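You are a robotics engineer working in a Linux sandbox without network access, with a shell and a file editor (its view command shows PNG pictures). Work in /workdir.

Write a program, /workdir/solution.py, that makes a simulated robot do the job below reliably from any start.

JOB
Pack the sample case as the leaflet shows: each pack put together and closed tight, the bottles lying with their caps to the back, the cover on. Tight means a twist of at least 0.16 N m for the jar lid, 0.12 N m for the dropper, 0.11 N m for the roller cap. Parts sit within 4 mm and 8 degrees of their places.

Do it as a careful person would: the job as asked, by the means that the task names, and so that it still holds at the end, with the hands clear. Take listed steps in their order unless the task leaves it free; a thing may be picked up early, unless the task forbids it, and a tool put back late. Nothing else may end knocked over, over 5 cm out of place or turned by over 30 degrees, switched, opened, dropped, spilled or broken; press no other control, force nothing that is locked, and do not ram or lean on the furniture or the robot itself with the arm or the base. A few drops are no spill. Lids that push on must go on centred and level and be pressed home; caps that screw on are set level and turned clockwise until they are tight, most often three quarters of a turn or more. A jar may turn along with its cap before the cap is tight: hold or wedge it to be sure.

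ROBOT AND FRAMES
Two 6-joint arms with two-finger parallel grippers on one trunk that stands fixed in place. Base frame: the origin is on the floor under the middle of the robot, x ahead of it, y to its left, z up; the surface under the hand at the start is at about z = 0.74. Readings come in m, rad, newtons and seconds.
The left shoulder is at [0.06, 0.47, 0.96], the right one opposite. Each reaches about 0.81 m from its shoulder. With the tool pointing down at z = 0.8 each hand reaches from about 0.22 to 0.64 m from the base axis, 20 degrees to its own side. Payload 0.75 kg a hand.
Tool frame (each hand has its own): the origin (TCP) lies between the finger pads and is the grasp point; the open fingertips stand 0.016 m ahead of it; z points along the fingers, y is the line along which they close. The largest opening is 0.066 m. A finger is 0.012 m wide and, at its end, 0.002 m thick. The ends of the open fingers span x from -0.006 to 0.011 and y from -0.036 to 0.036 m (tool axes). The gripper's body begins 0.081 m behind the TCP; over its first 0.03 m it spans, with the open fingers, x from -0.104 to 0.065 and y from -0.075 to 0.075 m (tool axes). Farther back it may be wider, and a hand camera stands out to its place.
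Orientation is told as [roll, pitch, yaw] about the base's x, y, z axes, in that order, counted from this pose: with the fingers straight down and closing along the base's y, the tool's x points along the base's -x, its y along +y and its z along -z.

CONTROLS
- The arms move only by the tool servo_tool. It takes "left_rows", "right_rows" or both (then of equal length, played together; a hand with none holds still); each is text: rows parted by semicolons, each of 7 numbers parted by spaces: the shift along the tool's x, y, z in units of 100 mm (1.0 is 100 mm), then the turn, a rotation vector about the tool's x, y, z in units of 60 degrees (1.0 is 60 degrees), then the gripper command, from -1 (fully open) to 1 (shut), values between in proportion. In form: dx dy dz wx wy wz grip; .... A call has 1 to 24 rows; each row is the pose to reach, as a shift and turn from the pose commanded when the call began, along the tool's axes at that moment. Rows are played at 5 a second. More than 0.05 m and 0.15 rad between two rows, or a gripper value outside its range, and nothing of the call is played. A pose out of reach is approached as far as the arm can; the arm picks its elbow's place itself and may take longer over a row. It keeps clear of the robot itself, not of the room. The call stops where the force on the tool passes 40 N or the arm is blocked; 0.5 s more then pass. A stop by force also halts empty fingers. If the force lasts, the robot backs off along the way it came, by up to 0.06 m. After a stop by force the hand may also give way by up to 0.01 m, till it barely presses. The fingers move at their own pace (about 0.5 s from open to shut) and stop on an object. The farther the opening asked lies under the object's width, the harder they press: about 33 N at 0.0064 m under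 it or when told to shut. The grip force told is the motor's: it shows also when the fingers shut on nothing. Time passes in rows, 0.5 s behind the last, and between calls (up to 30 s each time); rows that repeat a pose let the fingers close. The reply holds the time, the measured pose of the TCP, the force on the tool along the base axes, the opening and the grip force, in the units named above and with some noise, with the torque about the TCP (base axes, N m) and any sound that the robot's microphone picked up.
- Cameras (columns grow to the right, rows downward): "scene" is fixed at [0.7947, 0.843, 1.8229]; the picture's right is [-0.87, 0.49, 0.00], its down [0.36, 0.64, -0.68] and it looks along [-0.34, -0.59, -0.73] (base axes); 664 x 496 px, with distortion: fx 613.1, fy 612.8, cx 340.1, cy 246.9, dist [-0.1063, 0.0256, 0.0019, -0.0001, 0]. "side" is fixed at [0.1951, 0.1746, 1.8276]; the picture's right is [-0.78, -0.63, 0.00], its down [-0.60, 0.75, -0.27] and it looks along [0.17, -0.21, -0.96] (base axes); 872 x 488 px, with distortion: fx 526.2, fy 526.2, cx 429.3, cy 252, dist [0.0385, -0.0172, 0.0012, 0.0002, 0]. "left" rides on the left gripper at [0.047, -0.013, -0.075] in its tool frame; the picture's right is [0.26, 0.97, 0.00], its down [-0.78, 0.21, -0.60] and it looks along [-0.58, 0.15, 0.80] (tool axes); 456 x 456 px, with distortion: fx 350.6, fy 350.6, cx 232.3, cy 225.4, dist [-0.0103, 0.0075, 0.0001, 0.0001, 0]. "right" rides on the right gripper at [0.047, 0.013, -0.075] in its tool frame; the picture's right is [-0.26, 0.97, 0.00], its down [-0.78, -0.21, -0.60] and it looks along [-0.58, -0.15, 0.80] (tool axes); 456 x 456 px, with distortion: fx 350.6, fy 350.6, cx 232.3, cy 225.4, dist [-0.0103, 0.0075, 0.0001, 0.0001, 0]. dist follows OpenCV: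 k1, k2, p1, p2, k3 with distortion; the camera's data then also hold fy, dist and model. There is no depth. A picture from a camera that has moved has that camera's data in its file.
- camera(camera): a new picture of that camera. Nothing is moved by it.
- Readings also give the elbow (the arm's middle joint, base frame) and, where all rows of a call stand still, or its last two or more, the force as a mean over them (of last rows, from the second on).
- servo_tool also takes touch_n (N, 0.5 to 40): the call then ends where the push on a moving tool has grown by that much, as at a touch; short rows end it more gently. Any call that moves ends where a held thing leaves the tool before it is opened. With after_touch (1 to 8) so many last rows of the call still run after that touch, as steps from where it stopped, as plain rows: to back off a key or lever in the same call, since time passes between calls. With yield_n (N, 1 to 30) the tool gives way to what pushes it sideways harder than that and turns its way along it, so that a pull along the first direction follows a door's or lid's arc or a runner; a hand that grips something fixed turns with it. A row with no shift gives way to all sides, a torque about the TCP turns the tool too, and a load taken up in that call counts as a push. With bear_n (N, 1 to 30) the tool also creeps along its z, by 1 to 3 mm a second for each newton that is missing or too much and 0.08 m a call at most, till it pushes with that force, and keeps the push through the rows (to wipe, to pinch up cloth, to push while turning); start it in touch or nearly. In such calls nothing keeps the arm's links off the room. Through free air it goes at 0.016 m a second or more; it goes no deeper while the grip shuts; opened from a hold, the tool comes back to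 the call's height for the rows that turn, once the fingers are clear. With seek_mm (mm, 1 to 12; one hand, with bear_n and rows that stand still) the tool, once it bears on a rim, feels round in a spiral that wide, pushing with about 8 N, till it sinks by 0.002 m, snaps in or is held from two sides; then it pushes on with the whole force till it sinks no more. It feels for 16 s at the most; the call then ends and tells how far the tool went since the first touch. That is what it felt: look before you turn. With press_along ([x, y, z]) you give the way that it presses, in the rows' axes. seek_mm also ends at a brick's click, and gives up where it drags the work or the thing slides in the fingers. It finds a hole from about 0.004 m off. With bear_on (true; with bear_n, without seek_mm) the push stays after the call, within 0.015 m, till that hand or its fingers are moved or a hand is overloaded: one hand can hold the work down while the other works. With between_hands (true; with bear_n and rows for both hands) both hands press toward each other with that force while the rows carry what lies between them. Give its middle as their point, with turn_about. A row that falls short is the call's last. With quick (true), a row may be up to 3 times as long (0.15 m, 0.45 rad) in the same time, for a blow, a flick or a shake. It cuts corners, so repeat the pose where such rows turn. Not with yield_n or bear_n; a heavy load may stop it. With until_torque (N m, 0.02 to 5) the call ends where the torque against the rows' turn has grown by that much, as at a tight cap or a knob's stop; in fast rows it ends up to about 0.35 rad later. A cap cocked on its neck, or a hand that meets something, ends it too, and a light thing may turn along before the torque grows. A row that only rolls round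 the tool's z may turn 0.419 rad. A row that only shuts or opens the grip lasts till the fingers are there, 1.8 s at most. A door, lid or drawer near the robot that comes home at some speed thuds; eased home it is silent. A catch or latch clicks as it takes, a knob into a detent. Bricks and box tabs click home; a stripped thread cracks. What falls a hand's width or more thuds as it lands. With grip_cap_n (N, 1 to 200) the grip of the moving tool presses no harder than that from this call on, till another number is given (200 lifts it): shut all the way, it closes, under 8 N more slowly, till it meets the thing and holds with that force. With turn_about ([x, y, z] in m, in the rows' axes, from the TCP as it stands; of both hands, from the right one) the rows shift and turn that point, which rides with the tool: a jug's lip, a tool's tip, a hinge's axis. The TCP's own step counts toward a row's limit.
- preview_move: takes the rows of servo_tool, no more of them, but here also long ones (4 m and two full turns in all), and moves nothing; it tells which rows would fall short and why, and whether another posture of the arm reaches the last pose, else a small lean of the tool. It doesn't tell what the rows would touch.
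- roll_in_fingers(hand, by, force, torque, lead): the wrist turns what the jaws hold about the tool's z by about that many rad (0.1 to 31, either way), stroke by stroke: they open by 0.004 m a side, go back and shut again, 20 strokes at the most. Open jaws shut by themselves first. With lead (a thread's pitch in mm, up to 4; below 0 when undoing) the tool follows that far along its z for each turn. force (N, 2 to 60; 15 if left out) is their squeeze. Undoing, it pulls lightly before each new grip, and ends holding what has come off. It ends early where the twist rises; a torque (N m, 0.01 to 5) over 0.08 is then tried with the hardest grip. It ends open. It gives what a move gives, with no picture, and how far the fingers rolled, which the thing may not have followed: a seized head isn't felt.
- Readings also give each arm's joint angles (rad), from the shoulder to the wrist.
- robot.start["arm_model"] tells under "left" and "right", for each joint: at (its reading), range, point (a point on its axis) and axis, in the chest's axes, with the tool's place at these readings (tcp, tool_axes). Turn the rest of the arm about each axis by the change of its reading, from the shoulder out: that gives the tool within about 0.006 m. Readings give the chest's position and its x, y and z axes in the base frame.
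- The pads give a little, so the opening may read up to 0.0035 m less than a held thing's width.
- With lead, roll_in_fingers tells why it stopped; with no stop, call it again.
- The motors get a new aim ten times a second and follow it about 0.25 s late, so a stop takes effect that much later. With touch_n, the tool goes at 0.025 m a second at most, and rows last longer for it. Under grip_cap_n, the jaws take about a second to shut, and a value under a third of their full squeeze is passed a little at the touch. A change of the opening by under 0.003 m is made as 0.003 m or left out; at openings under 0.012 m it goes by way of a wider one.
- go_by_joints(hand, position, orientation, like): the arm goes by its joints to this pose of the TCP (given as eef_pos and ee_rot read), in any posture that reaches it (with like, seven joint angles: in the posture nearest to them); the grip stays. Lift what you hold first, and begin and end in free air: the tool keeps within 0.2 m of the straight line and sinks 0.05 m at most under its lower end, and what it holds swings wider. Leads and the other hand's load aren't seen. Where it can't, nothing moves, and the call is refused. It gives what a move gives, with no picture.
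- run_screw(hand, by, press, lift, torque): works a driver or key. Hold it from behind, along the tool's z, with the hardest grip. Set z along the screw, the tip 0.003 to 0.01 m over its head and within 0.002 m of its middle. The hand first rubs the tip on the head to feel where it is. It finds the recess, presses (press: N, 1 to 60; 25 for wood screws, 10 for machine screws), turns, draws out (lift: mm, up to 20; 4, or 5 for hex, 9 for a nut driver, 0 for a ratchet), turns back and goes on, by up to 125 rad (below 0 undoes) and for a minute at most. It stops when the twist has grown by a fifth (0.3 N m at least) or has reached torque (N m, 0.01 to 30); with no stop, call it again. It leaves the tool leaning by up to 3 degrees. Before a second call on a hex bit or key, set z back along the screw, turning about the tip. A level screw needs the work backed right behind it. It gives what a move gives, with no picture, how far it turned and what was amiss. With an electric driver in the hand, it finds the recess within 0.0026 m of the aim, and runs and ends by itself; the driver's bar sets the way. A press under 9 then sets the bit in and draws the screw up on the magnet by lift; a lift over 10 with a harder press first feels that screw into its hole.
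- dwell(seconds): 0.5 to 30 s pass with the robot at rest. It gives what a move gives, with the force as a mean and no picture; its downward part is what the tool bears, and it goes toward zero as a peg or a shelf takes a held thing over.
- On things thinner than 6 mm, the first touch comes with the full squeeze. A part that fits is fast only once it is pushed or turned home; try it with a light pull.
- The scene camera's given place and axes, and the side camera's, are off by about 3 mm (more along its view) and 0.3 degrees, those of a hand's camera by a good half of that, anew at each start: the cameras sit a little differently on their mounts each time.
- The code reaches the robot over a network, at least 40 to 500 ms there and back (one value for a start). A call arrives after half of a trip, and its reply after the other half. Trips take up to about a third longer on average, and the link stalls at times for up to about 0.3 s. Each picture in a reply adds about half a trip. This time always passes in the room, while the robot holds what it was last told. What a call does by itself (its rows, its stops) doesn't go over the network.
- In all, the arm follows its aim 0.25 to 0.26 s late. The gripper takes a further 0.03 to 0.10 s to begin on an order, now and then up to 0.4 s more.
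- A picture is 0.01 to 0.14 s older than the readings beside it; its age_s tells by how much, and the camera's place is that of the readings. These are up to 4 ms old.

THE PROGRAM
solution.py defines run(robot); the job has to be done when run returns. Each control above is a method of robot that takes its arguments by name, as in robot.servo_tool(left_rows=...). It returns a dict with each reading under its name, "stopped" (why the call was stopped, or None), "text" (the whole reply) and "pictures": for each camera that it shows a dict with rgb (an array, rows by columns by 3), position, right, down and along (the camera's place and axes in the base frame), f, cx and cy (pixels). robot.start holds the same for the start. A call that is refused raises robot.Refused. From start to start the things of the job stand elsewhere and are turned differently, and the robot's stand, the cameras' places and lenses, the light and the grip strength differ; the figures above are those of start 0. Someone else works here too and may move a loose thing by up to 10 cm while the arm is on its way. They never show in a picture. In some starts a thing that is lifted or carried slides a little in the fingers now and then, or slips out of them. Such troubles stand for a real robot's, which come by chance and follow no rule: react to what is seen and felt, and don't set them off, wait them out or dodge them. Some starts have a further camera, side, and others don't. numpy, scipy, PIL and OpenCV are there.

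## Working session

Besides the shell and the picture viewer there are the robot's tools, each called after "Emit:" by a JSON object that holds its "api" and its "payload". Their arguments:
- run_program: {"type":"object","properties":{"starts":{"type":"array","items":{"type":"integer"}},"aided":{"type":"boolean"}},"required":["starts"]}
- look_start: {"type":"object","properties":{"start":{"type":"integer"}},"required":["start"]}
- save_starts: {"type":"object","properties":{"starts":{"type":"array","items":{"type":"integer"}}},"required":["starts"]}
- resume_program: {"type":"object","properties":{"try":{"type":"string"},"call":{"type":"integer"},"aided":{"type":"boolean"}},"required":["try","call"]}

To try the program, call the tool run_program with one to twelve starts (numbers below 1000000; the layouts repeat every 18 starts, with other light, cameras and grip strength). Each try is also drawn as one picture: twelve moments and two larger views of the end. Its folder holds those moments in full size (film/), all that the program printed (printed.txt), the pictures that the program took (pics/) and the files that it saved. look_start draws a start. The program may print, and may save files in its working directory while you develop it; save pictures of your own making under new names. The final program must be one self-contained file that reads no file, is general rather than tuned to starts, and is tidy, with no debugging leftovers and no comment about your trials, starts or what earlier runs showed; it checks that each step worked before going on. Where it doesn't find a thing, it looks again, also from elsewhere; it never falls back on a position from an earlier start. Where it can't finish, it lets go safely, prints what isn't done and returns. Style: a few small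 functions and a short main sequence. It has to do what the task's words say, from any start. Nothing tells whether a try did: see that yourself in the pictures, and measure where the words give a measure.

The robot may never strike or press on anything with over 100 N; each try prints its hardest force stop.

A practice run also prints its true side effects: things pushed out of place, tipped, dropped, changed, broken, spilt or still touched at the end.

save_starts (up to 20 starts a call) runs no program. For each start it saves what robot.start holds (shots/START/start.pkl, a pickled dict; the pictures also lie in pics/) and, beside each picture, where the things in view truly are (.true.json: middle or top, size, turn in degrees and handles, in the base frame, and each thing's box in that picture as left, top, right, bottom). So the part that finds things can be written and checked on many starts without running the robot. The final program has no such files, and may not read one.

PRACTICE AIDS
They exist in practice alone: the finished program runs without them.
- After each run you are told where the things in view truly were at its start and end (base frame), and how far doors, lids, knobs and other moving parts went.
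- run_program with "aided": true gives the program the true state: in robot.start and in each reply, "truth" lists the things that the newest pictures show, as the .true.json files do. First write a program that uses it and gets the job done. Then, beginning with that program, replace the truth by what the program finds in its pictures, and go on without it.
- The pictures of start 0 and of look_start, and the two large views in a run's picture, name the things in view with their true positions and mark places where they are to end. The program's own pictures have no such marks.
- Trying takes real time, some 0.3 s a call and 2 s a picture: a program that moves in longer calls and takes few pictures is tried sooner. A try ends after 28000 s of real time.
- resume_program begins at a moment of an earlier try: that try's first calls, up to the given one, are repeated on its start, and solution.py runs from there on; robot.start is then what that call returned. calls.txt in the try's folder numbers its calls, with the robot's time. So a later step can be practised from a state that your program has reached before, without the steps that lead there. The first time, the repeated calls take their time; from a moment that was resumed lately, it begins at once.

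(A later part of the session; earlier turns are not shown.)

```bash
cd /workdir; cat src/l_job.py; cat src/k_find.py
```

```text
# ---------------------------------------------------------------- the job

SEARCH_ORDER = ['hanger', 'cup', 'compact', 'dropper bottle', 'roller bottle', 'perfume bottle', 'liner', 'lid', 'roller cap',
                'cover', 'insert', 'perfume cap', 'jar']
TWIST = {'lid': 0.16, 'dropper': 0.12, 'roller cap': 0.11}
PRESS = {'insert': (16, 10.5 * MM), 'perfume cap': (27, 8 * MM)}
HOME = {'lid': 22.5, 'dropper': 62, 'roller cap': 52, 'insert': 55, 'perfume cap': 60.5}


def stand_ready(cell, bottle, enough=0.1):
    """Stands a bottle where the right hand can work on its neck, from above and from the side."""
    def rate(pose):
        ways = [way_on_top(cell, cell.right, bottle, pose, height, 44 * MM) for height in (65, 125)]
        ways.append(best_way(cell, cell.right, [pose @ grip.pose for grip in grips(0, 70, [60], 6, ROUND[::2])],
                             lambda at: [raised(at, 40 * MM), backed(at)], 30 * MM, cell.on(bottle)))
        return min(way.score if way else 0 for way in ways)

    for _ in range(3):
        upright = angle(bottle.pose[:3, 2], Z) < 3 * DEG and bottle.pose[2, 3] < BOARD_TOP + 5 * MM
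        score = rate(bottle.pose) if upright else 0
        note('stand_ready', bottle.name, score)
        if score > enough or relocate(cell, bottle, 0, rate, score + 0.3) or score > 0.4:
            return
        if not relocate(cell, bottle, 90, lambda pose: 1.7 - 5 * norm(pose[:2, 3] - [0.42, -0.25]), 0.3) and not make_room(cell, bottle):
            break
    raise Trouble(f'found no place to stand the {bottle.name}')


def fetch(cell, arms, thing, goals, but):
    """Takes a thing so that it can be set at one of the goals; first shifts it or its neighbours if need be."""
    def plan_from(pose):
        return plan_move(cell, thing, holds(cell, arms, thing, grips_on(cell, thing, FITTING), pose), goals, but)

    def score_from(pose):
        return getattr(plan_from(pose), 'score', 0)

    for tipped in [tipped for tipped in rests(thing) if tipped < 180 and thing.parent is None]:
        if (score := score_from(thing.pose)) < 0.7:
            relocate(cell, thing, tipped, score_from, score + 0.3)
    for _ in range(3):
        direct = plan_from(thing.pose)
        if plans := [direct] if direct else holds(cell, cell.arms, thing, grips_on(cell, thing, CARRYING) + FOOT[thing.name], thing.pose):
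            grasp(cell, thing, plans[0])
            lift_off(cell, plans[0].arm, thing)
            return direct or regrip(cell, thing, goals, but)
        if not make_room(cell, thing):
            break
    raise Trouble(f'found no way to take the {thing.name}')


def put_in(cell, thing):
    seat = SEATS[thing.name]
    base = cell[seat.base]
    empty_hands(cell, but=thing)
    if thing.root not in cell.arms:
        review(cell, thing, base)
    if 'bottle' in base.name:
        stand_ready(cell, base, 1.1)
    goals, but = seats(cell, seat), cell.on(base.root)
    if thing.root not in cell.arms:
        fetch(cell, [cell.right] if 'bottle' in base.name else cell.arms, thing, goals, but)
    elif not way_down(cell, thing.root, thing, present_grip(thing), goals, but):
        regrip(cell, thing, goals, but)
    mate(cell, thing, seat)


def press_home(cell, thing):
    empty_hands(cell)
    stand_ready(cell, thing.parent)
    press_in(cell, cell.right, thing, *PRESS[thing.name])
    thing.local, thing.tight = shift(Z * HOME[thing.name] * MM), True


def screw_tight(cell, cap):
    pack = cap.parent
    arm = cell.left if pack.name == 'jar' else cell.right
    empty_hands(cell)
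    if pack.name != 'jar':
        stand_ready(cell, pack)
    run_down(cell, arm, cap)
    local = tighten(cell, cap, TWIST[cap.name])
    cap.local, cap.tight = shift(Z * HOME[cap.name] * MM), True
    if pack.name != 'jar':
        pack.parent, pack.local = cell.other(arm), local
    release(cell.other(pack.root))


JOB = [
    (put_in, 'jar'), (put_in, 'cup'), (put_in, 'liner'), (put_in, 'lid'), (screw_tight, 'lid'),
    (put_in, 'dropper'), (screw_tight, 'dropper'), (put_in, 'dropper bottle'),
    (put_in, 'insert'), (press_home, 'insert'), (put_in, 'roller cap'), (screw_tight, 'roller cap'), (put_in, 'roller bottle'),
    (put_in, 'perfume cap'), (press_home, 'perfume cap'), (put_in, 'perfume bottle'),
    (put_in, 'compact'), (put_in, 'cover'),
]


def steps_left(cell):
    return [(action, name) for action, name in JOB
            if not (cell[name].parent is cell[SEATS[name].base] if action is put_in else cell[name].tight)]


def back_off(cell):
    """After trouble: opens the empty hands and takes both hands clear of what they may touch."""
    for arm in sorted(cell.arms, key=lambda arm: bool(cell.held(arm))):
        arm.push = np.zeros(3)
        with suppress(Trouble):
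            if thing := cell.held(arm):
                if arm.pose[2, 3] < BOARD_TOP + 0.14:
                    arm.move(raised(arm.aim, lift(thing)), 0.05)
            elif arm.holding or arm.pose[2, 3] < BOARD_TOP + 0.12 or cell.clearance(arm, [arm.q]) < 10 * MM:
                release(arm)
        with suppress(Trouble):
            arm.anchor()


def persist(cell, action, *arguments):
    for _ in range(2):
        try:
            return action(cell, *arguments)
        except Trouble as trouble:
            note('TROUBLE', trouble)
            back_off(cell)
    return action(cell, *arguments)


def get_ready(cell):
    """Finds the case, calibrates the arms on it and finds the parts."""
    with cell.wary(0.112):
        for arm in cell.arms:
            arm.anchor()
        persist(cell, find_case)
        views = persist(cell, calibrate, cell.left) + persist(cell, calibrate, cell.right) + persist(cell, survey)
    for arm in cell.arms:
        balance(cell, arm, [view for view in views if view.arm is arm])
    H.save(cell, 'surveyed')
    cell['dropper'].parent, cell['dropper'].local = cell['hanger'], HANGING
    for name in SEARCH_ORDER:
        persist(cell, find, cell[name], views, 2.5)
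    persist(cell, orient_caps, cell.known())


def work(cell):
    """Does the steps in their order; after trouble it finds what has gone astray and goes on from how things stand."""
    failures = Counter()
    while left := steps_left(cell):
        action, name = step = left[0]
        try:
            for thing in cell.things.values():
                if thing.local is None:
                    search(cell, thing)
            if steps_left(cell)[:1] == [step]:
                H.save(cell, f'{action.__name__}_{name}'.replace(' ', '_'))
                if failures[step] % 3 == 2:
                    empty_hands(cell)
                action(cell, cell[name])
        except Trouble as trouble:
            note('TROUBLE', trouble)
            failures[step] += 1
            back_off(cell)
            if failures[step] > 6:
                raise


def run(robot):
    cell = Cell(robot)
    try:
        get_ready(cell)
        work(cell)
    except Trouble as trouble:
        print(f'Stopped: {trouble}. Not done:', ', '.join(f'{action.__name__} ({name})' for action, name in steps_left(cell)))
        with suppress(Trouble):
            empty_hands(cell)
    for arm in cell.arms:
        with suppress(Trouble):
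            cell.park(arm)


# ---------------------------------------------------------------- finding things

def scan(view, shape, pose, shifts, blur, but=(), most=60):
    """For each shift of the shape from pose: the share of its outline that lies on edges."""
    seen = inv(view.pose) @ pose
    points, tangents = view.outline(shape, seen, but)
    keep = slice(None, None, 1 + len(points) // most)
    poses = np.repeat([seen], len(shifts), 0)
    poses[:, :3, 3] += shifts @ view.pose[:3, :3]
    return view.agreement((points[keep], tangents[keep]), poses, blur) / max(len(points[keep]), 20)


def sweep(cell, view, thing, pose, reach, turns):
    """Puts a big thing where the picture shows it, within reach (m) and turns (rad) of pose; tells if it is there."""
    shifts = grid(span(reach, 4 * MM), span(reach, 4 * MM), [0])
    best = max((score.max(), *shifts[score.argmax()], 0, 0, yaw) for yaw in span(turns, 4 * MM / thing.shape.radius)
               for score in [scan(view, thing.shape, pose @ turn(Z * yaw), shifts, 1.5, [thing], 150)])
    thing.put(shift(best[1:4]) @ pose @ turn(best[4:]))
    if adjust(cell, [view], resting(cell, thing), search=False)[0].share < 0.3:
        thing.lose()
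    return thing.known


def find_case(cell):
    """Finds the board, the case and the leaflet with the scene camera, swinging the arms out of its way if need be."""
    board, case, leaflet = cell['board'], cell['case'], cell['leaflet']
    for waist in (0, 1.4, 0.7):
        for arm in cell.arms[::-1]:
            cell.travel(arm, arm.home - np.eye(6)[0] * waist * arm.side, alone=False)
        view = cell.look()
        if ((board.known or sweep(cell, view, board, shift([0.45, 0, BOARD_TOP]), 0.16, 8 * DEG))
                and sweep(cell, view, case, board.pose, 0.16, 25 * DEG)
                and (leaflet.known or sweep(cell, view, leaflet, board.pose @ shift(X * 0.25), 0.18, 15 * DEG))):
            return
    raise Trouble('found no case')


def look_at(cell, target, distances, merit, arms=None, lowest=0.09, count=25):
    """A picture of a spot by the nearer hand that can take one, from the side that has the most merit."""
    def worth(arm, q):
        return merit(unit((arm.tool(q) @ arm.mount)[:3, 3] - target)) - 0.05 * norm(q - arm.goal)

    for arm in sorted(arms or cell.arms, key=lambda arm: norm(arm.shoulder[:3, 3] - target)):
        cell.park(cell.other(arm))
        cell.rise(arm)
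        for farther in (1, 1.25):
            with cell.wary(lowest - 0.03):
                if options := looking_at(cell, arm, target, np.multiply(distances, farther), count, 1.0):
                    arm.grip = arm.grip if cell.held(arm) else WIDEST
                    cell.travel(arm, max(options, key=lambda q: worth(arm, q)))
                    return [cell.look(arm)]
    return []


def from_above(towards_eye):
    return -max(angle(towards_eye, Z), 0.45)


def look_twice(cell, target, distances=(0.16, 0.21), merit=from_above, arms=None):
    """Two pictures of a spot from different sides."""
    views = look_at(cell, target, distances, merit, arms)
    return views + [other for view in views for other in look_at(
        cell, target, distances, lambda towards_eye: min(0.8, angle(towards_eye, view.pose[:3, 3] - target)), arms)]


def survey(cell):
    """Pictures of the whole board and the table round it."""
    spots = [(x * (-1) ** row, y, 0) for row, y in enumerate(np.linspace(-0.5, 0.5, 8)) for x in (-0.1, 0.12)]
    return [view for spot in carry(cell['board'].pose, spots) for view in look_at(cell, spot, (0.27, 0.33), from_above)]


BLUE, GREY = np.array([80, 105, 125]), (-0.08, 0.04)
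COLOURS = {
    'hanger': (-0.38, 0.48, 4.16), 'cup': (0.28, 0.12, 4.44), 'lid': (0.19, -0.19, 4.84), 'liner': (-0.09, 0.05, 5.53),
    'compact': (0.46, 0.43, 4.12), 'dropper bottle': (0.27, 0.05, 3.36), 'roller bottle': (-0.34, 0.77, 4.05),
    'perfume bottle': (-0.38, -0.07, 4.83), 'dropper': (-0.08, 0.04, 5.16), 'roller cap': (-0.07, 0.04, 3.79),
    'insert': (-0.08, 0.05, 5.25), 'perfume cap': (-0.06, 0, 5.1), 'jar': (-0.08, 0.04, 5.05),
}


def balance(cell, arm, views):
    """Sets the gains that make the board BLUE in a hand's camera."""
    spots, colours = carry(cell['board'].pose, grid(span(0.14, 0.02), span(0.42, 0.02), [0])), []
    for view in views:
        cell.furnish(view)
        points = carry(inv(view.pose), spots)
        colours.append(sample(view.rgb, view.project(points[view.inside(view.project(points)) & ~view.hidden(points)])))
    arm.gain = BLUE / np.median(np.vstack(colours), axis=0)


RIMS = {'jar': (26.2, 18), 'cup': (24, 28), 'liner': (23.6, 8), 'lid': (26.5, 16), 'perfume cap': (11.3, 27), 'cover': (11.7, 74)}
SPOTS = np.stack(np.meshgrid(np.arange(-0.16, 0.32, 0.005), np.arange(-0.64, 0.64, 0.005), [0], indexing='ij'), -1)[:, :, 0]


def ground(cell, points):
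    """The level of table, board or foam under these points."""
    def over(name):
        return (abs(carry(inv(cell[name].pose), points)[..., :2]) < cell[name].shape.corners.max(0)[:2]).all(-1)

    return np.where(over('case'), BOARD_TOP + FOAM_TOP * MM, np.where(over('board'), BOARD_TOP, TABLE_TOP))


def cue_map(cell, views, height, cue):
    """The mean of cue(view, points) over the near views, for points at this height over each spot of the table."""
    spots = carry(cell['board'].pose, SPOTS.reshape(-1, 3))
    spots[:, 2] = ground(cell, spots) + height
    sums, counts = np.zeros((2, len(spots)))
    for view in views:
        points = carry(inv(view.pose), spots)
        near = np.flatnonzero(view.inside(view.project(points), 8) & (norm(points, axis=1) < 0.5)
                              & (unit(view.pose[:3, 3] - spots)[:, 2] > 0.55))
        near = near[~view.hidden(points[near], extra=2 * MM)]
        if len(near):
            sums[near] += cue(view, points[near])
            counts[near] += 1
    return (sums / (counts + 0.5)).reshape(SPOTS.shape[:2])


def colour_map(cell, views, colour, height, size):
    """How much each spot looks like the middle of a patch of this colour and size."""
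    def likeness(view, points):
        red, green, blue = np.log(sample(cv2.blur(view.rgb, (3, 3)), view.project(points)) * view.arm.gain + 12).T
        return np.exp(-0.5 * (((np.c_[red - green, blue - green, green] - colour) / spread) ** 2).sum(1))

    spread = [0.05 + 0.2 * norm(np.subtract(colour[:2], GREY))] * 2 + [0.45]
    alike = cue_map(cell, views, height, likeness)
    return cv2.GaussianBlur(alike, (0, 0), size / 0.01) - cv2.GaussianBlur(alike, (0, 0), size / 0.004)


def rim_map(cell, views, radius, height):
    """How clearly there is a level circle of this radius round each spot."""
    rim = ring(radius, 0, count=20)

    def roundness(view, points):
        poses = np.repeat([inv(view.pose)], len(points), 0)
        poses[:, :3, 3] = points
        return np.max([view.agreement((rim + nudge, np.cross(rim, Z)), poses, 1.5)
                       for nudge in grid([-1.25, 1.25], [-1.25, 1.25], [0]) * MM], axis=0) / len(rim)

    return cue_map(cell, views, height, roundness)


def likely_spots(cell, thing, views):
    """The free places on the table where the pictures most look like a thing."""
    for view in views:
        cell.furnish(view)
    low, size, high = np.sort(np.ptp(thing.shape.corners, axis=0)) / 2
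    maps = [rim_map(cell, views, *np.multiply(RIMS[thing.name], MM))] if thing.name in RIMS else []
    if thing.name in COLOURS:
        maps.append(np.maximum(*(colour_map(cell, views, COLOURS[thing.name], z, size) for z in (low, high))))
    found = []
    for scores in maps:
        for other in cell.known():
            if other.name not in ('board', 'case') and other.root not in cell.arms:
                corners = (carry(inv(cell['board'].pose) @ other.pose, other.shape.corners) - SPOTS[0, 0]) / 0.005
                cv2.fillConvexPoly(scores, cv2.convexHull(np.int32(corners[:, [1, 0]].round())), 0)
        for least in [0.35 * scores.max()] * 4:
            if scores.max() > least:
                spot = SPOTS.reshape(-1, 3)[scores.argmax()]
                scores[norm(SPOTS - spot, axis=2) < 0.03] = 0
                found += [spot] * all(norm(spot - known) > 0.012 for known in found)
    return carry(cell['board'].pose, np.reshape(found, (-1, 3)))


def whole(cell, thing):
    """The shape of a thing with all that is on it."""
    parts = [piece + Z * part.local[2, 3] / MM for part in cell.on(thing) if part is not thing for piece in part.shape.pieces]
    return Shape(*thing.shape.pieces, *parts, step=3) if parts else thing.shape


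def stances(cell, name, shape, spot):
    """Poses in which a shape may rest with its middle over a spot, listed by how far it is tipped (degrees)."""
    levels = np.unique(ground(cell, spot + ring(shape.radius + 5 * MM, 0, count=8)))
    width, _, height = np.ptp(shape.corners, axis=0)
    if name in ('hanger', 'cover'):
        options = [0] + [1] * (len(levels) > 1)
    else:
        options = [90] + [0] * (name != 'dropper') + [180] * ('bottle' not in name and name != 'dropper')
        options += [] if len(levels) == 1 and name not in ('insert', 'dropper') else [15, 30] if width > height else [75, 105]
    found = {}
    for tipped in options:
        lever = shape.radius * (np.sin(tipped * DEG) if shape.round else 1)
        yaws = np.linspace(0, 2 * np.pi, int(2 * np.pi * lever / min(0.006, shape.radius / 4)) + 1, endpoint=False)
        for level in levels:
            found[tipped, level] = [screw([*spot[:2], level, 0, 0, yaw]) @ stance(shape, tipped)
                                    for yaw in yaws if 1 < tipped < 180 or yaw < np.pi]
    return found


def showing(views, spot, count=5):
    """The nearest views that show a spot."""
    points = [carry(inv(view.pose), spot)[None] for view in views]
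    ranked = [(norm(point), k) for k, (view, point) in enumerate(zip(views, points))
              if view.inside(view.project(point), 20)[0] and not view.hidden(point, extra=4 * MM)[0]]
    return [views[k] for _, k in sorted(ranked)[:count]]


def weigh(cell, thing, guess, views, tilt):
    """Fits a guess to the pictures and gives it their evidence; the thing stays unknown."""
    thing.put(guess.pose, guess.parent)
    freedom = Freedom(cell, thing, [2, 2, 0.3 + tilt / 3], [tilt, tilt, 5], shift(thing.middle))
    match, = adjust(cell, views, freedom, wobble=1, search=False)
    pose, thing.parent, thing.local = thing.pose, None, None
    for view in views:
        cell.furnish(view)
    return Guess(match.evidence * guess.evidence, pose, guess.parent)


def is_vacant(cell, shape, pose):
    """Whether a shape at this pose leaves room for the parts that are known."""
    return all(min(other.distance(carry(pose, shape.skin)).min(),
                   shape.distance(carry(inv(pose) @ other.pose, other.shape.skin)).min()) > -4 * MM
               for other in cell.loose() if other.name in COLOURS)


def vote(views, shape, pose, across):
    """The sum of the views' scans over a square of shifts; all views but the first may be a step off."""
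    first, *others = (scan(view, shape, pose, grid(across, across, [0]), 1.4, most=40) for view in views)
    return first + sum(0.2 * other + 0.8 * cv2.dilate(other.reshape(len(across), -1), None).ravel() for other in others)


def guess_near(cell, thing, spot, views):
    """The pose near a spot that the edges speak for most."""
    shape = whole(cell, thing)
    height = min(np.ptp(shape.corners, axis=0)) * (1.2 if thing.name == 'cover' else 0.5)
    views = showing(views, np.r_[spot[:2], ground(cell, spot) + height])
    across = span(min(0.01 + 0.3 * shape.radius, 0.026), 0.002)
    shifts, firsts, others = grid(across, across, [0]), [], []
    for (tipped, _), poses in stances(cell, thing.name, shape, spot).items() if views else ():
        scores = np.array([vote(views, shape, pose, across) for pose in poses])
        for found in (firsts, others, others):
            k, j = np.unravel_index(scores.argmax(), scores.shape)
            found.append((scores[k, j], tipped, shift(shifts[j]) @ poses[k]))
            scores[np.ix_([pose[:3, 2] @ poses[k][:3, 2] > 0.7 for pose in poses], norm(shifts - shifts[j], axis=1) < 0.003)] = 0
    guesses = [weigh(cell, thing, Guess(1 if tipped in (0, 90) else 0.85, pose), views, 8 if tipped % 90 else 0.1)
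               for _, tipped, pose in firsts + sorted(others, key=lambda row: -row[0])[:4]]
    return best_guess(guess for guess in guesses if is_vacant(cell, shape, guess.pose))


def guess_seated(cell, thing, seat):
    """A guess that a lost thing is in a seat or sits askew on its rim, if it was near that."""
    base = cell[seat.base]
    if not base.known or thing.last is None or norm((seats(cell, seat)[0] - thing.last)[:2, 3]) > 0.13:
        return Guess(0, None)
    shape = whole(cell, thing)
    views = look_twice(cell, carry(seats(cell, seat)[0], shape.middle), np.array([0.14, 0.19]) + shape.radius)
    if views and base.root in cell.loose():
        confirm(base.root, *adjust(cell, views, resting(cell, base.root, 4), wobble=1))
    pose = seats(cell, seat)[0]
    middle = carry(pose, shape.middle)
    perches = [(0, 0 * Z), (10, 0 * Z)] + [(5, axis * 5 * MM / shape.radius) for axis in (X, -X, Y, -Y)]
    best = best_guess(weigh(cell, thing, Guess(0.9 if up else 1, screw([*middle + Z * up * MM, *by]) @ shift(-middle) @ pose), views, 3)
                      for up, by in perches if views)
    note('seated?', thing.name, best.evidence, views and (carry(best.pose, shape.corners) - carry(pose, shape.corners))[:, 2].max() * 1000)
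    if not views or base.name == 'case' and (carry(best.pose, shape.corners) - carry(pose, shape.corners))[:, 2].max() > 5 * MM:
        return best
    return Guess(best.evidence, pose, base)


HOLE_SHADE = {'roller cap': 0.1, 'perfume cap': 0.5}


def end_shades(view, cap):
    """For the foot and the top of a cap: how squarely the view shows it, and its brightness beside the surroundings."""
    around = np.median(sample(view.rgb, view.project(carry(inv(view.pose), cap.middle + ring(0.03, -0.01)))))
    ends = [cap.seen(view) @ shift(Z * end * MM) for end in (0, 27)]
    return [(side * unit(end[:3, 3]) @ end[:3, 2],
             np.median(sample(view.rgb, view.project(carry(end, ring(3, 0) * MM)))) / (around + 1))
            for side, end in zip((1, -1), ends)]


def turn_right_way(cell, cap):
    """Turns a lying cap end for end if its top is the darker one, which is the hole."""
    axis = cap.pose[:3, 2]
    views = [view for way in (axis, -axis) for view in
             look_at(cell, cap.middle, (0.17, 0.24), lambda towards_eye: 3 * min(towards_eye @ way, 0.75), lowest=0.05, count=100)]
    if views:
        adjust(cell, views, resting(cell, cap), wobble=1)
        ends = [max(end) for end in zip(*(end_shades(view, cap) for view in views))]
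        foot, top = (shade if facing > 0.3 else HOLE_SHADE[cap.name] for facing, shade in ends)
        note('  ends', cap.name, np.array(ends), 'FLIP' if top < foot else '')
        [H.show(cell, view, [cap], f'ends_{cap.name}{k}'.replace(' ', '_'), 3, 50) for k, view in enumerate(views)]
        if top < foot:
            cap.put(cap.pose @ shift(Z * 27 * MM) @ turn(X * np.pi))


def find(cell, thing, views, enough, best=Guess(0, None)):
    """Puts a thing where the views and closer looks show it, if there is enough evidence."""
    guesses = [guess_near(cell, thing, spot, views) for spot in likely_spots(cell, thing, views)]
    for guess in sorted(guesses, key=lambda guess: -guess.evidence)[:3]:
        if guess.evidence > max(0.3, 0.4 * best.evidence):
            thing.put(guess.pose)
            spot = thing.middle
            views += look_twice(cell, spot)
            thing.local = None
            for view in views:
                cell.furnish(view)
            best = best_guess([best, guess_near(cell, thing, spot, views)])
    note('found', thing.name, np.array([guess.evidence for guess in guesses]), best.evidence)
    if best.evidence > enough:
        thing.put(best.pose, best.parent)
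        H.check(cell, thing)
    return thing.known


def orient_caps(cell, things):
    for thing in things:
        if thing.name.endswith(' cap') and thing in cell.loose() and abs(thing.pose[2, 2]) < 0.5:
            turn_right_way(cell, thing)


def search(cell, thing):
    """Looks for a lost thing round where it was, and then all over the table."""
    if thing.name == 'case':
        return find_case(cell)
    own = [] if thing.name == 'hanger' else [SEATS[thing.name]] + [HANGER] * (thing.name == 'dropper')
    seated = best_guess(guess_seated(cell, thing, seat) for seat in own)
    if seated.evidence > CERTAIN:
        return thing.put(seated.pose, seated.parent)
    spots = [] if thing.last is None else carry(thing.last, thing.shape.middle) * [1, 1, 0] + ring(0.06, BOARD_TOP, count=5)
    views = [view for spot in spots for view in look_at(cell, spot, (0.25, 0.3), from_above)]
    for enough in (CERTAIN, 3, 2.2):
        if views and find(cell, thing, views, enough, seated):
            return orient_caps(cell, [thing])
        views += survey(cell) if enough > 2.2 else []
    raise Trouble(f'cannot find the {thing.name}')


def review(cell, *things):
    """Looks whether the loose things round these are still where they were."""
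    due = [other for other in cell.loose() if any(other.distance(thing.middle) < 0.22 for thing in things)]
    while due:
        first = min(due, key=lambda thing: thing.middle[1])
        spot = np.mean([thing.middle for thing in due if norm(thing.middle - first.middle) < 0.16], axis=0)
        for view in look_at(cell, spot, (0.27, 0.31), from_above):
            for thing in [thing for thing in due if view.inside(view.project(carry(thing.seen(view), thing.shape.middle)), 40)]:
                local = thing.local
                match, = adjust(cell, [view], resting(cell, thing))
                thing.local = local
                if match.count > 20:
                    due.remove(thing)
                    confirm(thing, match)
        due = [thing for thing in due if thing is not first]
```

```bash
cd /workdir; cat src/j_joints.py; cat src/h_measure.py
```

```text
# ---------------------------------------------------------------- putting things together

Seat = namedtuple('Seat', 'base poses entry play lead', defaults=[()])


def on_axis(base, foot, entry, play):
    """A round seat: the height of the thing's foot in it, how much higher the thing is clear of it,
    and under what height it counts as being in (mm)."""
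    return Seat(base, spun(shift(Z * foot * MM)), entry * MM, play * MM)


def laid(y, foot, axis, turns, entry, play, dip):
    """The pocket of a pack. With a dip (degrees), the cap goes in first and is slid up to the pocket's end."""
    middle = np.array([0, y, axis]) * MM
    lead = [shift(middle + np.array([x, 0, 8.5]) * MM) @ turn(Y * dip * DEG) @ shift(-middle) for x in (-3.5, 3) if dip]
    return Seat('case', spun(shift(middle + X * foot * MM) @ turn(Y * np.pi / 2), turns), entry * MM, play * MM, lead)


SEATS = {
    'jar': Seat('case', spun(shift(np.array([34, 84, 12]) * MM)), 14 * MM, 9 * MM),
    'cup': on_axis('jar', 5, 27, 15),
    'liner': on_axis('jar', 27, 6, 10),
    'lid': on_axis('jar', 27.5, 8, 6),
    'dropper': on_axis('dropper bottle', 65, 63, 9),
    'insert': on_axis('roller bottle', 56, 7, 5),
    'roller cap': on_axis('roller bottle', 56.5, 19, 5),
    'perfume cap': on_axis('perfume bottle', 62, 20, 6),
    'dropper bottle': laid(18, -51, 29, ROUND, 14, 11.5, 0),
    'roller bottle': laid(-29, -37.7, 27, ROUND, 10, 8.5, 9),
    'perfume bottle': laid(-83, -43, 26, FLAT, 13, 8.5, 9),
    'compact': Seat('case', spun(shift(np.array([-38, 84, 17]) * MM), SQUARE), 9 * MM, 7 * MM),
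    'cover': Seat('case', spun(shift(Z * 6 * MM) @ turn(Z * np.pi / 2), FLAT), 48 * MM, 10 * MM),
}
HANGER = on_axis('hanger', 64.5, 52, 9)


def seats(cell, seat):
    return [cell[seat.base].pose @ pose for pose in seat.poses]


def watch(cell, view, thing, case):
    """Measures a held thing and the case under it, from two sides, with the other hand's camera."""
    other = cell.other(thing.root)
    views = look_twice(cell, thing.middle - Z * 30 * MM, (0.25, 0.3) + thing.shape.radius * np.array([0.55, 0.7]),
                       lambda towards_eye: -towards_eye[2], [other])
    cell.park(other)
    for search in (True, False) if views else ():
        freedom = Freedom(cell, thing, [1.5] * 3, [0.55, 3, 0.55], thing.root.pose @ shift(PADS))
        confirm(case, adjust(cell, views, freedom, resting(cell, case, 2, 1), wobble=1, search=search)[1])
    H.check(cell, thing, case)
    if thing.name != 'cover':
        for search in (not views, False):
            adjust(cell, [view] + views, in_hand(cell, thing), resting(cell, case, 2, 1), wobble=2, search=search)
    [H.show(cell, view, cell.on(thing) + [case], f'mate_{thing.name}{k}', 1, 228) for k, view in enumerate([view] + views)]


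def peer(cell, view, thing, base, close):
    """Measures a held thing and what stands under it, from where the hand is and again from the pose `close` on the base."""
    arm = thing.root
    confirm(base.root, *adjust(cell, [view], resting(cell, base.root)))
    arm.move(base.pose @ close @ inv(thing.local))
    arm.settle()
    views, held = [view, cell.look(arm)], thing.local
    measure_held(cell, views[1], thing)
    if norm(small_step(held, thing.local) / np.repeat([1.5 * MM, 3 * DEG], 3)) > 1:
        del views[0]
    adjust(cell, views, in_hand(cell, thing, 0.7), resting(cell, base.root, 1, 1.2 if len(views) > 1 else 0.1))
    H.show(cell, views[-1], [thing, base], 'mate_' + thing.name, 1, 228)


def line_up(cell, thing, seat):
    """Brings a held thing over its seat and measures both; gives the pose that it is to have in the seat's base."""
    base = cell[seat.base]
    goal, view = carry_over(cell, thing, seats(cell, seat), cell.on(base.root))
    local = inv(base.pose) @ goal
    if base.name == 'case':
        watch(cell, view, thing, base)
    else:
        peer(cell, view, thing, base, raised(local, seat.entry + 5 * MM))
    H.check(cell, thing, base)
    return local


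def mate(cell, thing, seat):
    """Lowers a held thing into a seat and lets go. Where it lands on the rim, it tries a little to the side."""
    arm, base = thing.root, cell[seat.base]
    height = base.root.pose[2, 3]
    local = line_up(cell, thing, seat)
    path = [base.pose @ step @ local @ inv(thing.local) for step in (*seat.lead, shift(-Z * MM))]
    base.root.local[2, 3] = height
    ahead = unit((path[-1] @ arm.mount)[:3, 2] * [1, 1, 0])
    for along, across in ((0, 0), (1, 0), (-1, 0), (0, 1), (0, -1), (2, 0), (-2, 0), (1, 1), (-1, -1), (1, -1), (-1, 1)):
        aside = [shift((along * ahead + across * np.cross(Z, ahead)) * 1.5 * MM) @ pose for pose in path]
        arm.move(raised(aside[0], min(seat.entry + MM, arm.pose[2, 3] - path[-1][2, 3]) + 3 * MM), 0.03)
        arm.settle(free=Z)
        if [lower(arm, pose) for pose in aside][-1] < seat.play:
            let_go(arm, thing, base.pose @ local, base, 1.5 * MM * ('bottle' in thing.name) - 2 * MM * ('bottle' in base.name))
            return check_seat(cell, arm, thing, seat)
    raise Trouble(f'the {thing.name} did not go into its seat')


def shows_seated(cell, view, thing):
    if thing.root.name != 'case':
        adjust(cell, [view], resting(cell, thing.root, 4))
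    local, middle = thing.local, thing.middle
    match, = adjust(cell, [view], Freedom(cell, thing, [1.5] * 3, [0.3] * 3, shift(middle)))
    off, thing.local = norm(thing.middle - middle), local
    H.show(cell, view, [thing], 'seated_' + thing.name, 1, 228)
    return match.share > 0.25 and off < 4.5 * MM


def check_seat(cell, arm, thing, seat):
    """Makes sure that a thing sits in its seat: from two sides if that is in the case or if there is doubt."""
    if seat.base == 'case' or not shows_seated(cell, cell.look(arm), thing):
        thing.lose()
        guess = guess_seated(cell, thing, seat)
        if guess.evidence > CERTAIN:
            thing.put(guess.pose, guess.parent)
    H.check(cell, thing)
    if thing.parent is not cell[seat.base]:
        raise Trouble(f'the {thing.name} does not seem to be in its seat')


def empty_hands(cell, but=None):
    """Sets down whatever the hands hold."""
    for arm in cell.arms:
        if (thing := cell.held(arm)) in (None, but) or put_aside(cell, thing):
            continue
        if thing.name == 'dropper' and cell['hanger'].known:
            mate(cell, thing, HANGER)
        elif not (hand_over(cell, thing, grips_on(cell, thing, CARRYING)) and put_aside(cell, thing)):
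            raise Trouble(f'found no place for the {thing.name}')


def way_on_top(cell, arm, thing, pose, height, opening):
    """The best way to bring the fingertips, straight down, to this height (mm) over a thing standing at pose."""
    return best_way(cell, arm, [pose @ grip.pose for grip in grips(0, height, [0], 0)], lambda at: [backed(at)], opening,
                    cell.on(thing.base))


def press_in(cell, arm, thing, height, opening):
    """Presses a push fit with the fingertips, harder and harder till it snaps in."""
    base = thing.parent
    way = way_on_top(cell, arm, thing, thing.pose, height, opening)
    if not way:
        raise Trouble(f'found no way to press on the {thing.name}')
    local = inv(thing.pose) @ way.pose
    view = approach(cell, arm, way, 30 * MM)
    confirm(base, *adjust(cell, [view], resting(cell, base)))
    arm.set_grip(opening)
    creep_to(arm, raised(thing.pose @ local, 3 * MM), -Z)
    cell.heard = ''
    lower(arm, raised(thing.pose @ local, -4 * MM))
    for force in range(4, 44, 3):
        if 'snap' in cell.heard or arm.force[2] > 33:
            break
        arm.press(-Z * force)
        note('    press', force, arm.force, (inv(base.pose) @ arm.pose)[:3, 3] * 1000, cell.heard)
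    arm.press(np.zeros(3))
    arm.move(backed(arm.aim))
    if 'snap' not in cell.heard:
        raise Trouble(f'the {thing.name} did not snap in')


def turned_about(axis, by, tool):
    """The tool's pose after a turn, clockwise as the tool sees it, about the z of the pose `axis`."""
    return axis @ turn(Z * np.sign(tool[:3, 2] @ axis[:3, 2]) * by) @ inv(axis) @ tool


def turning(tool, axis, by):
    return [turned_about(axis, share, tool) for share in np.arange(0.14, by, 0.14)]


def stroke(cell, arm, pose, cap):
    """As much of a turn of the cap as the arm can make from this pose."""
    poses, q = turning(pose, cap.pose, 5.8), arm.posture(pose)
    for count, step in enumerate(poses):
        path = arm.line(q, [step])
        if not path or ease(path[0]) < 0.1 or count % 3 == 0 and cell.clearance(arm, path, but=cell.on(cap.root)) < 5 * MM:
            return poses[:count]
        q = path[0]
    return poses


def run_down(cell, arm, cap):
    """Starts a cap on its thread, as far as one stroke goes, and lifts the pack by it."""
    plans = holds(cell, [arm], cap, [grip for grip in FITTING[cap.name] if grip.pose[2, 2] < -0.8], cap.pose)
    if not plans:
        raise Trouble(f'found no way to turn the {cap.name}')
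    plan = max(plans, key=lambda plan: len(stroke(cell, arm, plan.way.pose, cap)) / 10 + plan.score)
    grasp(cell, cap, plan)
    poses = stroke(cell, arm, arm.aim, cap)
    arm.press(-Z * 7)
    z0 = arm.pose[2, 3]  # dev
    arm.follow(poses)
    note('  stroke', len(poses) * 8, (arm.pose[2, 3] - z0) * 1000, arm.torque[2])
    arm.press(np.zeros(3))
    lift_off(cell, arm, cap.parent)


# ---------------------------------------------------------------- work with both hands

@contextmanager
def imagined(arm, q):
    real, arm.q = arm.q, q
    try:
        yield
    finally:
        arm.q = real


def meeting(cell, thing, options, rolling):
    """A posture for the hand that carries a thing, and a plan for the other hand to take hold of it in the air."""
    giver = thing.root
    taker, best, floor = cell.other(giver), None, 0.0
    for count in range(8000):
        middle = cell['board'].pose[:3, 3] + cell.random.uniform([-0.13, -0.1, 0.14], [0, 0.1, 0.3])
        pose = shift(middle) @ turn(Rotation.random(rng=cell.random).as_rotvec()) @ shift(-thing.shape.middle)
        q = giver.posture(pose @ inv(thing.local), 0.3)
        if floor > 1.7 - count / 5000:
            break
        if q is None or pose[2, 2] < 0.1 or giver.line(q, steps(giver.tool(q), backed(giver.tool(q)))) is None:
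            continue
        with imagined(giver, q):
            for grip in options:
                if plan := plan_hold(cell, thing, grip, rolling, floor):
                    best, floor = (q, plan), plan.score
    note('meeting', count, floor, best and best[0], best and best[1].way.start)
    return best


def plan_hold(cell, thing, grip, rolling, floor):
    """A plan for the free hand to take this grip on a carried thing, with room for a whole stroke if it is to roll."""
    giver, pose, nothing = thing.root, thing.pose @ grip.pose, np.zeros((0, 3))
    taker = cell.other(giver)
    q = taker.posture(pose)
    if q is None or rolling and not -2.9 < q[5] < -2.6:
        return None
    way = best_way(cell, taker, [pose], lambda at: [backed(at)], wide(grip), cell.on(thing), floor - grip.bonus - 0.5 * rolling)
    sweep = way and taker.line(q, turning(pose, thing.pose, 5.6) if rolling else [pose])
    if not sweep or cell.clearance(taker, sweep[::3], wide(grip), nothing, cell.on(thing)) < 4 * MM:
        return None
    with imagined(taker, q):
        leaving = giver.line(giver.q, steps(giver.pose, backed(giver.pose)))
        if cell.clearance(giver, [giver.q] + leaving, giver.opening + 8 * MM, nothing) > 2 * MM:
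            return Plan(way.score + grip.bonus + 0.5 * rolling, taker, grip, way)


def hold_too(cell, thing, plan):
    """The free hand takes hold of what the other one carries; gives the thing's pose in that hand, or None if it misses."""
    view, local, seen = approach(cell, plan.arm, plan.way, wide(plan.grip)), thing.local, Thing(thing.name, thing.shape)
    adjust(cell, [view], in_other_hand(cell, thing))
    H.show(cell, view, cell.on(thing), 'hold_' + thing.name, 1, 228)
    seen.local, thing.local = thing.pose, local
    return centred(plan.arm, seen) if close_on(plan.arm, seen, plan.grip) else None


def hand_over(cell, thing, options):
    """Passes a thing to the other hand, if that can take one of these grips."""
    giver, (q, plan) = thing.root, options and meeting(cell, thing, options, False) or (None, None)
    if plan:
        cell.travel(giver, q)
        measure_held(cell, cell.look(giver), thing)
        if (local := hold_too(cell, thing, plan)) is None:
            raise Trouble(f'missed the {thing.name} in the other hand')
        thing.parent, thing.local = plan.arm, local
        release(giver)
        measure_held(cell, cell.look(plan.arm), thing)
    return bool(plan)


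def regrip(cell, thing, goals, but):
    """Passes a thing from hand to hand till it is held so that it can be set at one of the goals."""
    for _ in range(3):
        taker = cell.other(thing.root)
        fitting = [grip for grip in grips_on(cell, thing, FITTING) if way_down(cell, taker, thing, grip, goals, [*but, thing.root], 0.7)]
        if hand_over(cell, thing, fitting):
            return
        if not hand_over(cell, thing, FOOT[thing.name]) and not hand_over(cell, thing, grips_on(cell, thing, CARRYING)):
            break
    raise Trouble(f'found no way to pass the {thing.name} on')


def twist_tight(arm, giver, axis, twist):
    """Turns in short steps till the two wrists feel clearly more than this twist, or slip at a little more."""
    felt, turned, start, tight = [0.0] * 6, 0.0, arm.aim, False
    while not tight and turned < 5.6:
        turned += 0.06 if felt[-1] > twist + 0.03 else 0.14
        path = arm.line(arm.goal, [turned_about(axis, turned, start)])
        if not path or path[0][5] > 2.8:
            break
        arm.play(path)
        felt.append((giver.torque - arm.torque) @ arm.pose[:3, 2] / 2)
        tight = np.mean(felt[-2:]) > twist + 0.12 or np.mean(felt[-6:]) > twist + 0.02 and min(felt[-6:]) > 0.7 * twist
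    note('  felt', np.array(felt[6:]), giver.opening * 1000, arm.opening * 1000)
    return tight


def tighten(cell, cap, twist):
    """One hand holds the cap while the other turns the foot of the pack; gives the pack's pose in that one."""
    pack, giver = cap.parent, cap.root
    q, plan = meeting(cell, pack, FOOT[pack.name], True) or (None, None)
    if not plan:
        raise Trouble(f'found no way to hold the {pack.name} in both hands')
    cell.travel(giver, q)
    measure_held(cell, cell.look(giver), pack)
    for _ in range(4):
        if (local := hold_too(cell, pack, plan)) is None:
            if not plan.arm.holding:
                cap.put(cap.pose, giver)
                pack.lose()
            raise Trouble(f'missed the {pack.name} under its cap')
        if twist_tight(plan.arm, giver, plan.arm.aim @ local, twist):
            return local
        release(plan.arm)
    raise Trouble(f'the {cap.name} did not get tight')


# ---------------------------------------------------------------- measuring things that are about where they should be

class Match(namedtuple('Match', 'share count')):
    """The share of an outline that lies on edges, and the number of its points in sight."""

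    @property
    def evidence(self):
        return (self.share - 0.1) * self.count ** 0.5


Guess = namedtuple('Guess', 'evidence pose parent', defaults=[None])
CERTAIN = 3.5


def best_guess(guesses):
    return max(guesses, key=lambda guess: guess.evidence, default=Guess(0, None))


class Freedom:
    """How far a thing, with all that is on it, may be off: three shifts (mm) and three turns (degrees) in given axes."""

    def __init__(self, cell, thing, shifts, turns, axes):
        self.thing, self.spread = thing, np.r_[np.multiply(shifts, MM), np.multiply(turns, DEG)]
        self.parts = [(part, inv(thing.pose) @ part.pose) for part in cell.on(thing)]
        self.pivot = inv(thing.pose) @ axes

    def move(self, step):
        return self.pivot @ screw(step) @ inv(self.pivot)

    def sights(self, view):
        return [(Sight(view, part.shape, [part]), self.thing.seen(view), local) for part, local in self.parts]

    def search(self, views, fine=MM):
        """The step, on a grid over the whole spread, with most of the outline on edges."""
        sizes = np.repeat([fine, 1.5 * fine / self.thing.shape.radius], 3)
        axes = [span(2.5 * spread, size) if spread > size else [0] for spread, size in zip(self.spread, sizes)]
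        shifts, scored = grid(*axes[:3]), []
        for turned in grid(*axes[3:]):
            score = -0.5 * ((shifts / self.spread[:3]) ** 2).sum(1) - 0.5 * ((turned / self.spread[3:]) ** 2).sum()
            for sight, seen, local in (row for view in views for row in self.sights(view)):
                poses = np.repeat([seen @ self.move([0, 0, 0, *turned]) @ local], len(shifts), 0)
                outline = sight.outline(poses[0])
                poses[:, :3, 3] += shifts @ (seen @ self.pivot)[:3, :3].T
                score += sight.view.agreement(outline, poses, 1.2)
            scored.append((score.max(), *shifts[score.argmax()], *turned))
        return np.array(max(scored)[1:])


def adjust(cell, views, *freedoms, wobble=0.0, search=True):
    """Moves things to where the pictures show them; the cameras after the first may be off by wobble (mm). Gives a Match each."""
    for view in views:
        cell.furnish(view)
    rows = [(i, len(freedoms) + k, *row) for i, freedom in enumerate(freedoms)
            for k, view in enumerate(views) for row in freedom.sights(view)]

    def place(x):
        x = x.reshape(-1, 6)
        moves = [freedom.move(step) for freedom, step in zip(freedoms, x)] + [screw(step) for step in x[len(freedoms):]]
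        return [moves[k] @ seen @ moves[i] @ local for i, k, _, seen, local in rows]

    spread = [freedom.spread for freedom in freedoms] + [np.repeat([wobble * MM * (k > 0), 0], 3) for k in range(len(views))]
    first = [freedom.search(views[:1] if wobble else views) if search else np.zeros(6) for freedom in freedoms]
    reaches = (4, 4, 3, 2, 2, 2) if search else (7, 5, 4, 3, 2, 2)
    found = fit([row[2] for row in rows], place, np.ravel(spread), reaches, np.r_[np.ravel(first), [0] * 6 * len(views)], 8)
    for freedom, step in zip(freedoms, found.x.reshape(-1, 6)):
        freedom.thing.local = freedom.thing.local @ freedom.move(step)
    owners = np.array([row[0] for row in rows])
    counts = np.bincount(owners, found.count)
    matches = [Match(*pair) for pair in zip(np.bincount(owners, found.match) / np.maximum(counts, 20), counts)]
    H.STATE.get('quiet') or note('  adjust', *[(f.thing.name, (x * [1e3, 1e3, 1e3, 57, 57, 57]).round(1).tolist(), round(float(s.share), 2)) for f, x, s in zip(freedoms, found.x.reshape(-1, 6), matches)], found.count)
    return matches


def resting(cell, thing, doubt=3.0, height=0.1):
    tilt = 2 if abs(thing.pose[2, 2] * norm(thing.pose[:2, 2])) > 0.03 else 0.05
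    return Freedom(cell, thing, [doubt, doubt, height], [tilt, tilt, min(2 * doubt, 0.05 * doubt / thing.shape.radius)], shift(thing.middle))


def in_hand(cell, thing, doubt=1.5):
    return Freedom(cell, thing, [doubt, 0.3, doubt], [1, 3 * doubt, 1], thing.root.pose @ shift(PADS))


def in_other_hand(cell, thing, doubt=2.5):
    return Freedom(cell, thing, [doubt] * 3, [doubt / 2] * 3, shift(thing.middle))


def is_absent(match):
    return match.share < 0.15 and match.count > 20


def confirm(thing, match):
    """Gives a thing up for lost if it does not show where it should."""
    if is_absent(match):
        thing.lose()
        raise Trouble(f'the {thing.name} is not where it was')


def measure_held(cell, view, thing):
    """Measures how a thing lies in the hand, also if it has slid. Of the cover, the hand's camera sees too little."""
    start, tries = thing.local, []
    H.STATE['quiet'] = 1
    for doubt in () if thing.name == 'cover' else (1, 1.5, 4.5):
        thing.local = start
        adjust(cell, [view], in_hand(cell, thing, doubt), search=doubt > 1)
        match, = adjust(cell, [view], in_hand(cell, thing), search=False)
        tries.append(Guess(match.evidence - 0.1 * doubt, thing.local))
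    thing.local = best_guess(tries).pose if tries else start
    H.STATE['quiet'] = 0
    note('  held', thing.name, np.array([t.evidence for t in tries]), tries and match.share, (small_step(shift(PADS), thing.local @ inv(start) @ shift(PADS)) * [1e3, 1e3, 1e3, 57, 57, 57]).round(1))
```

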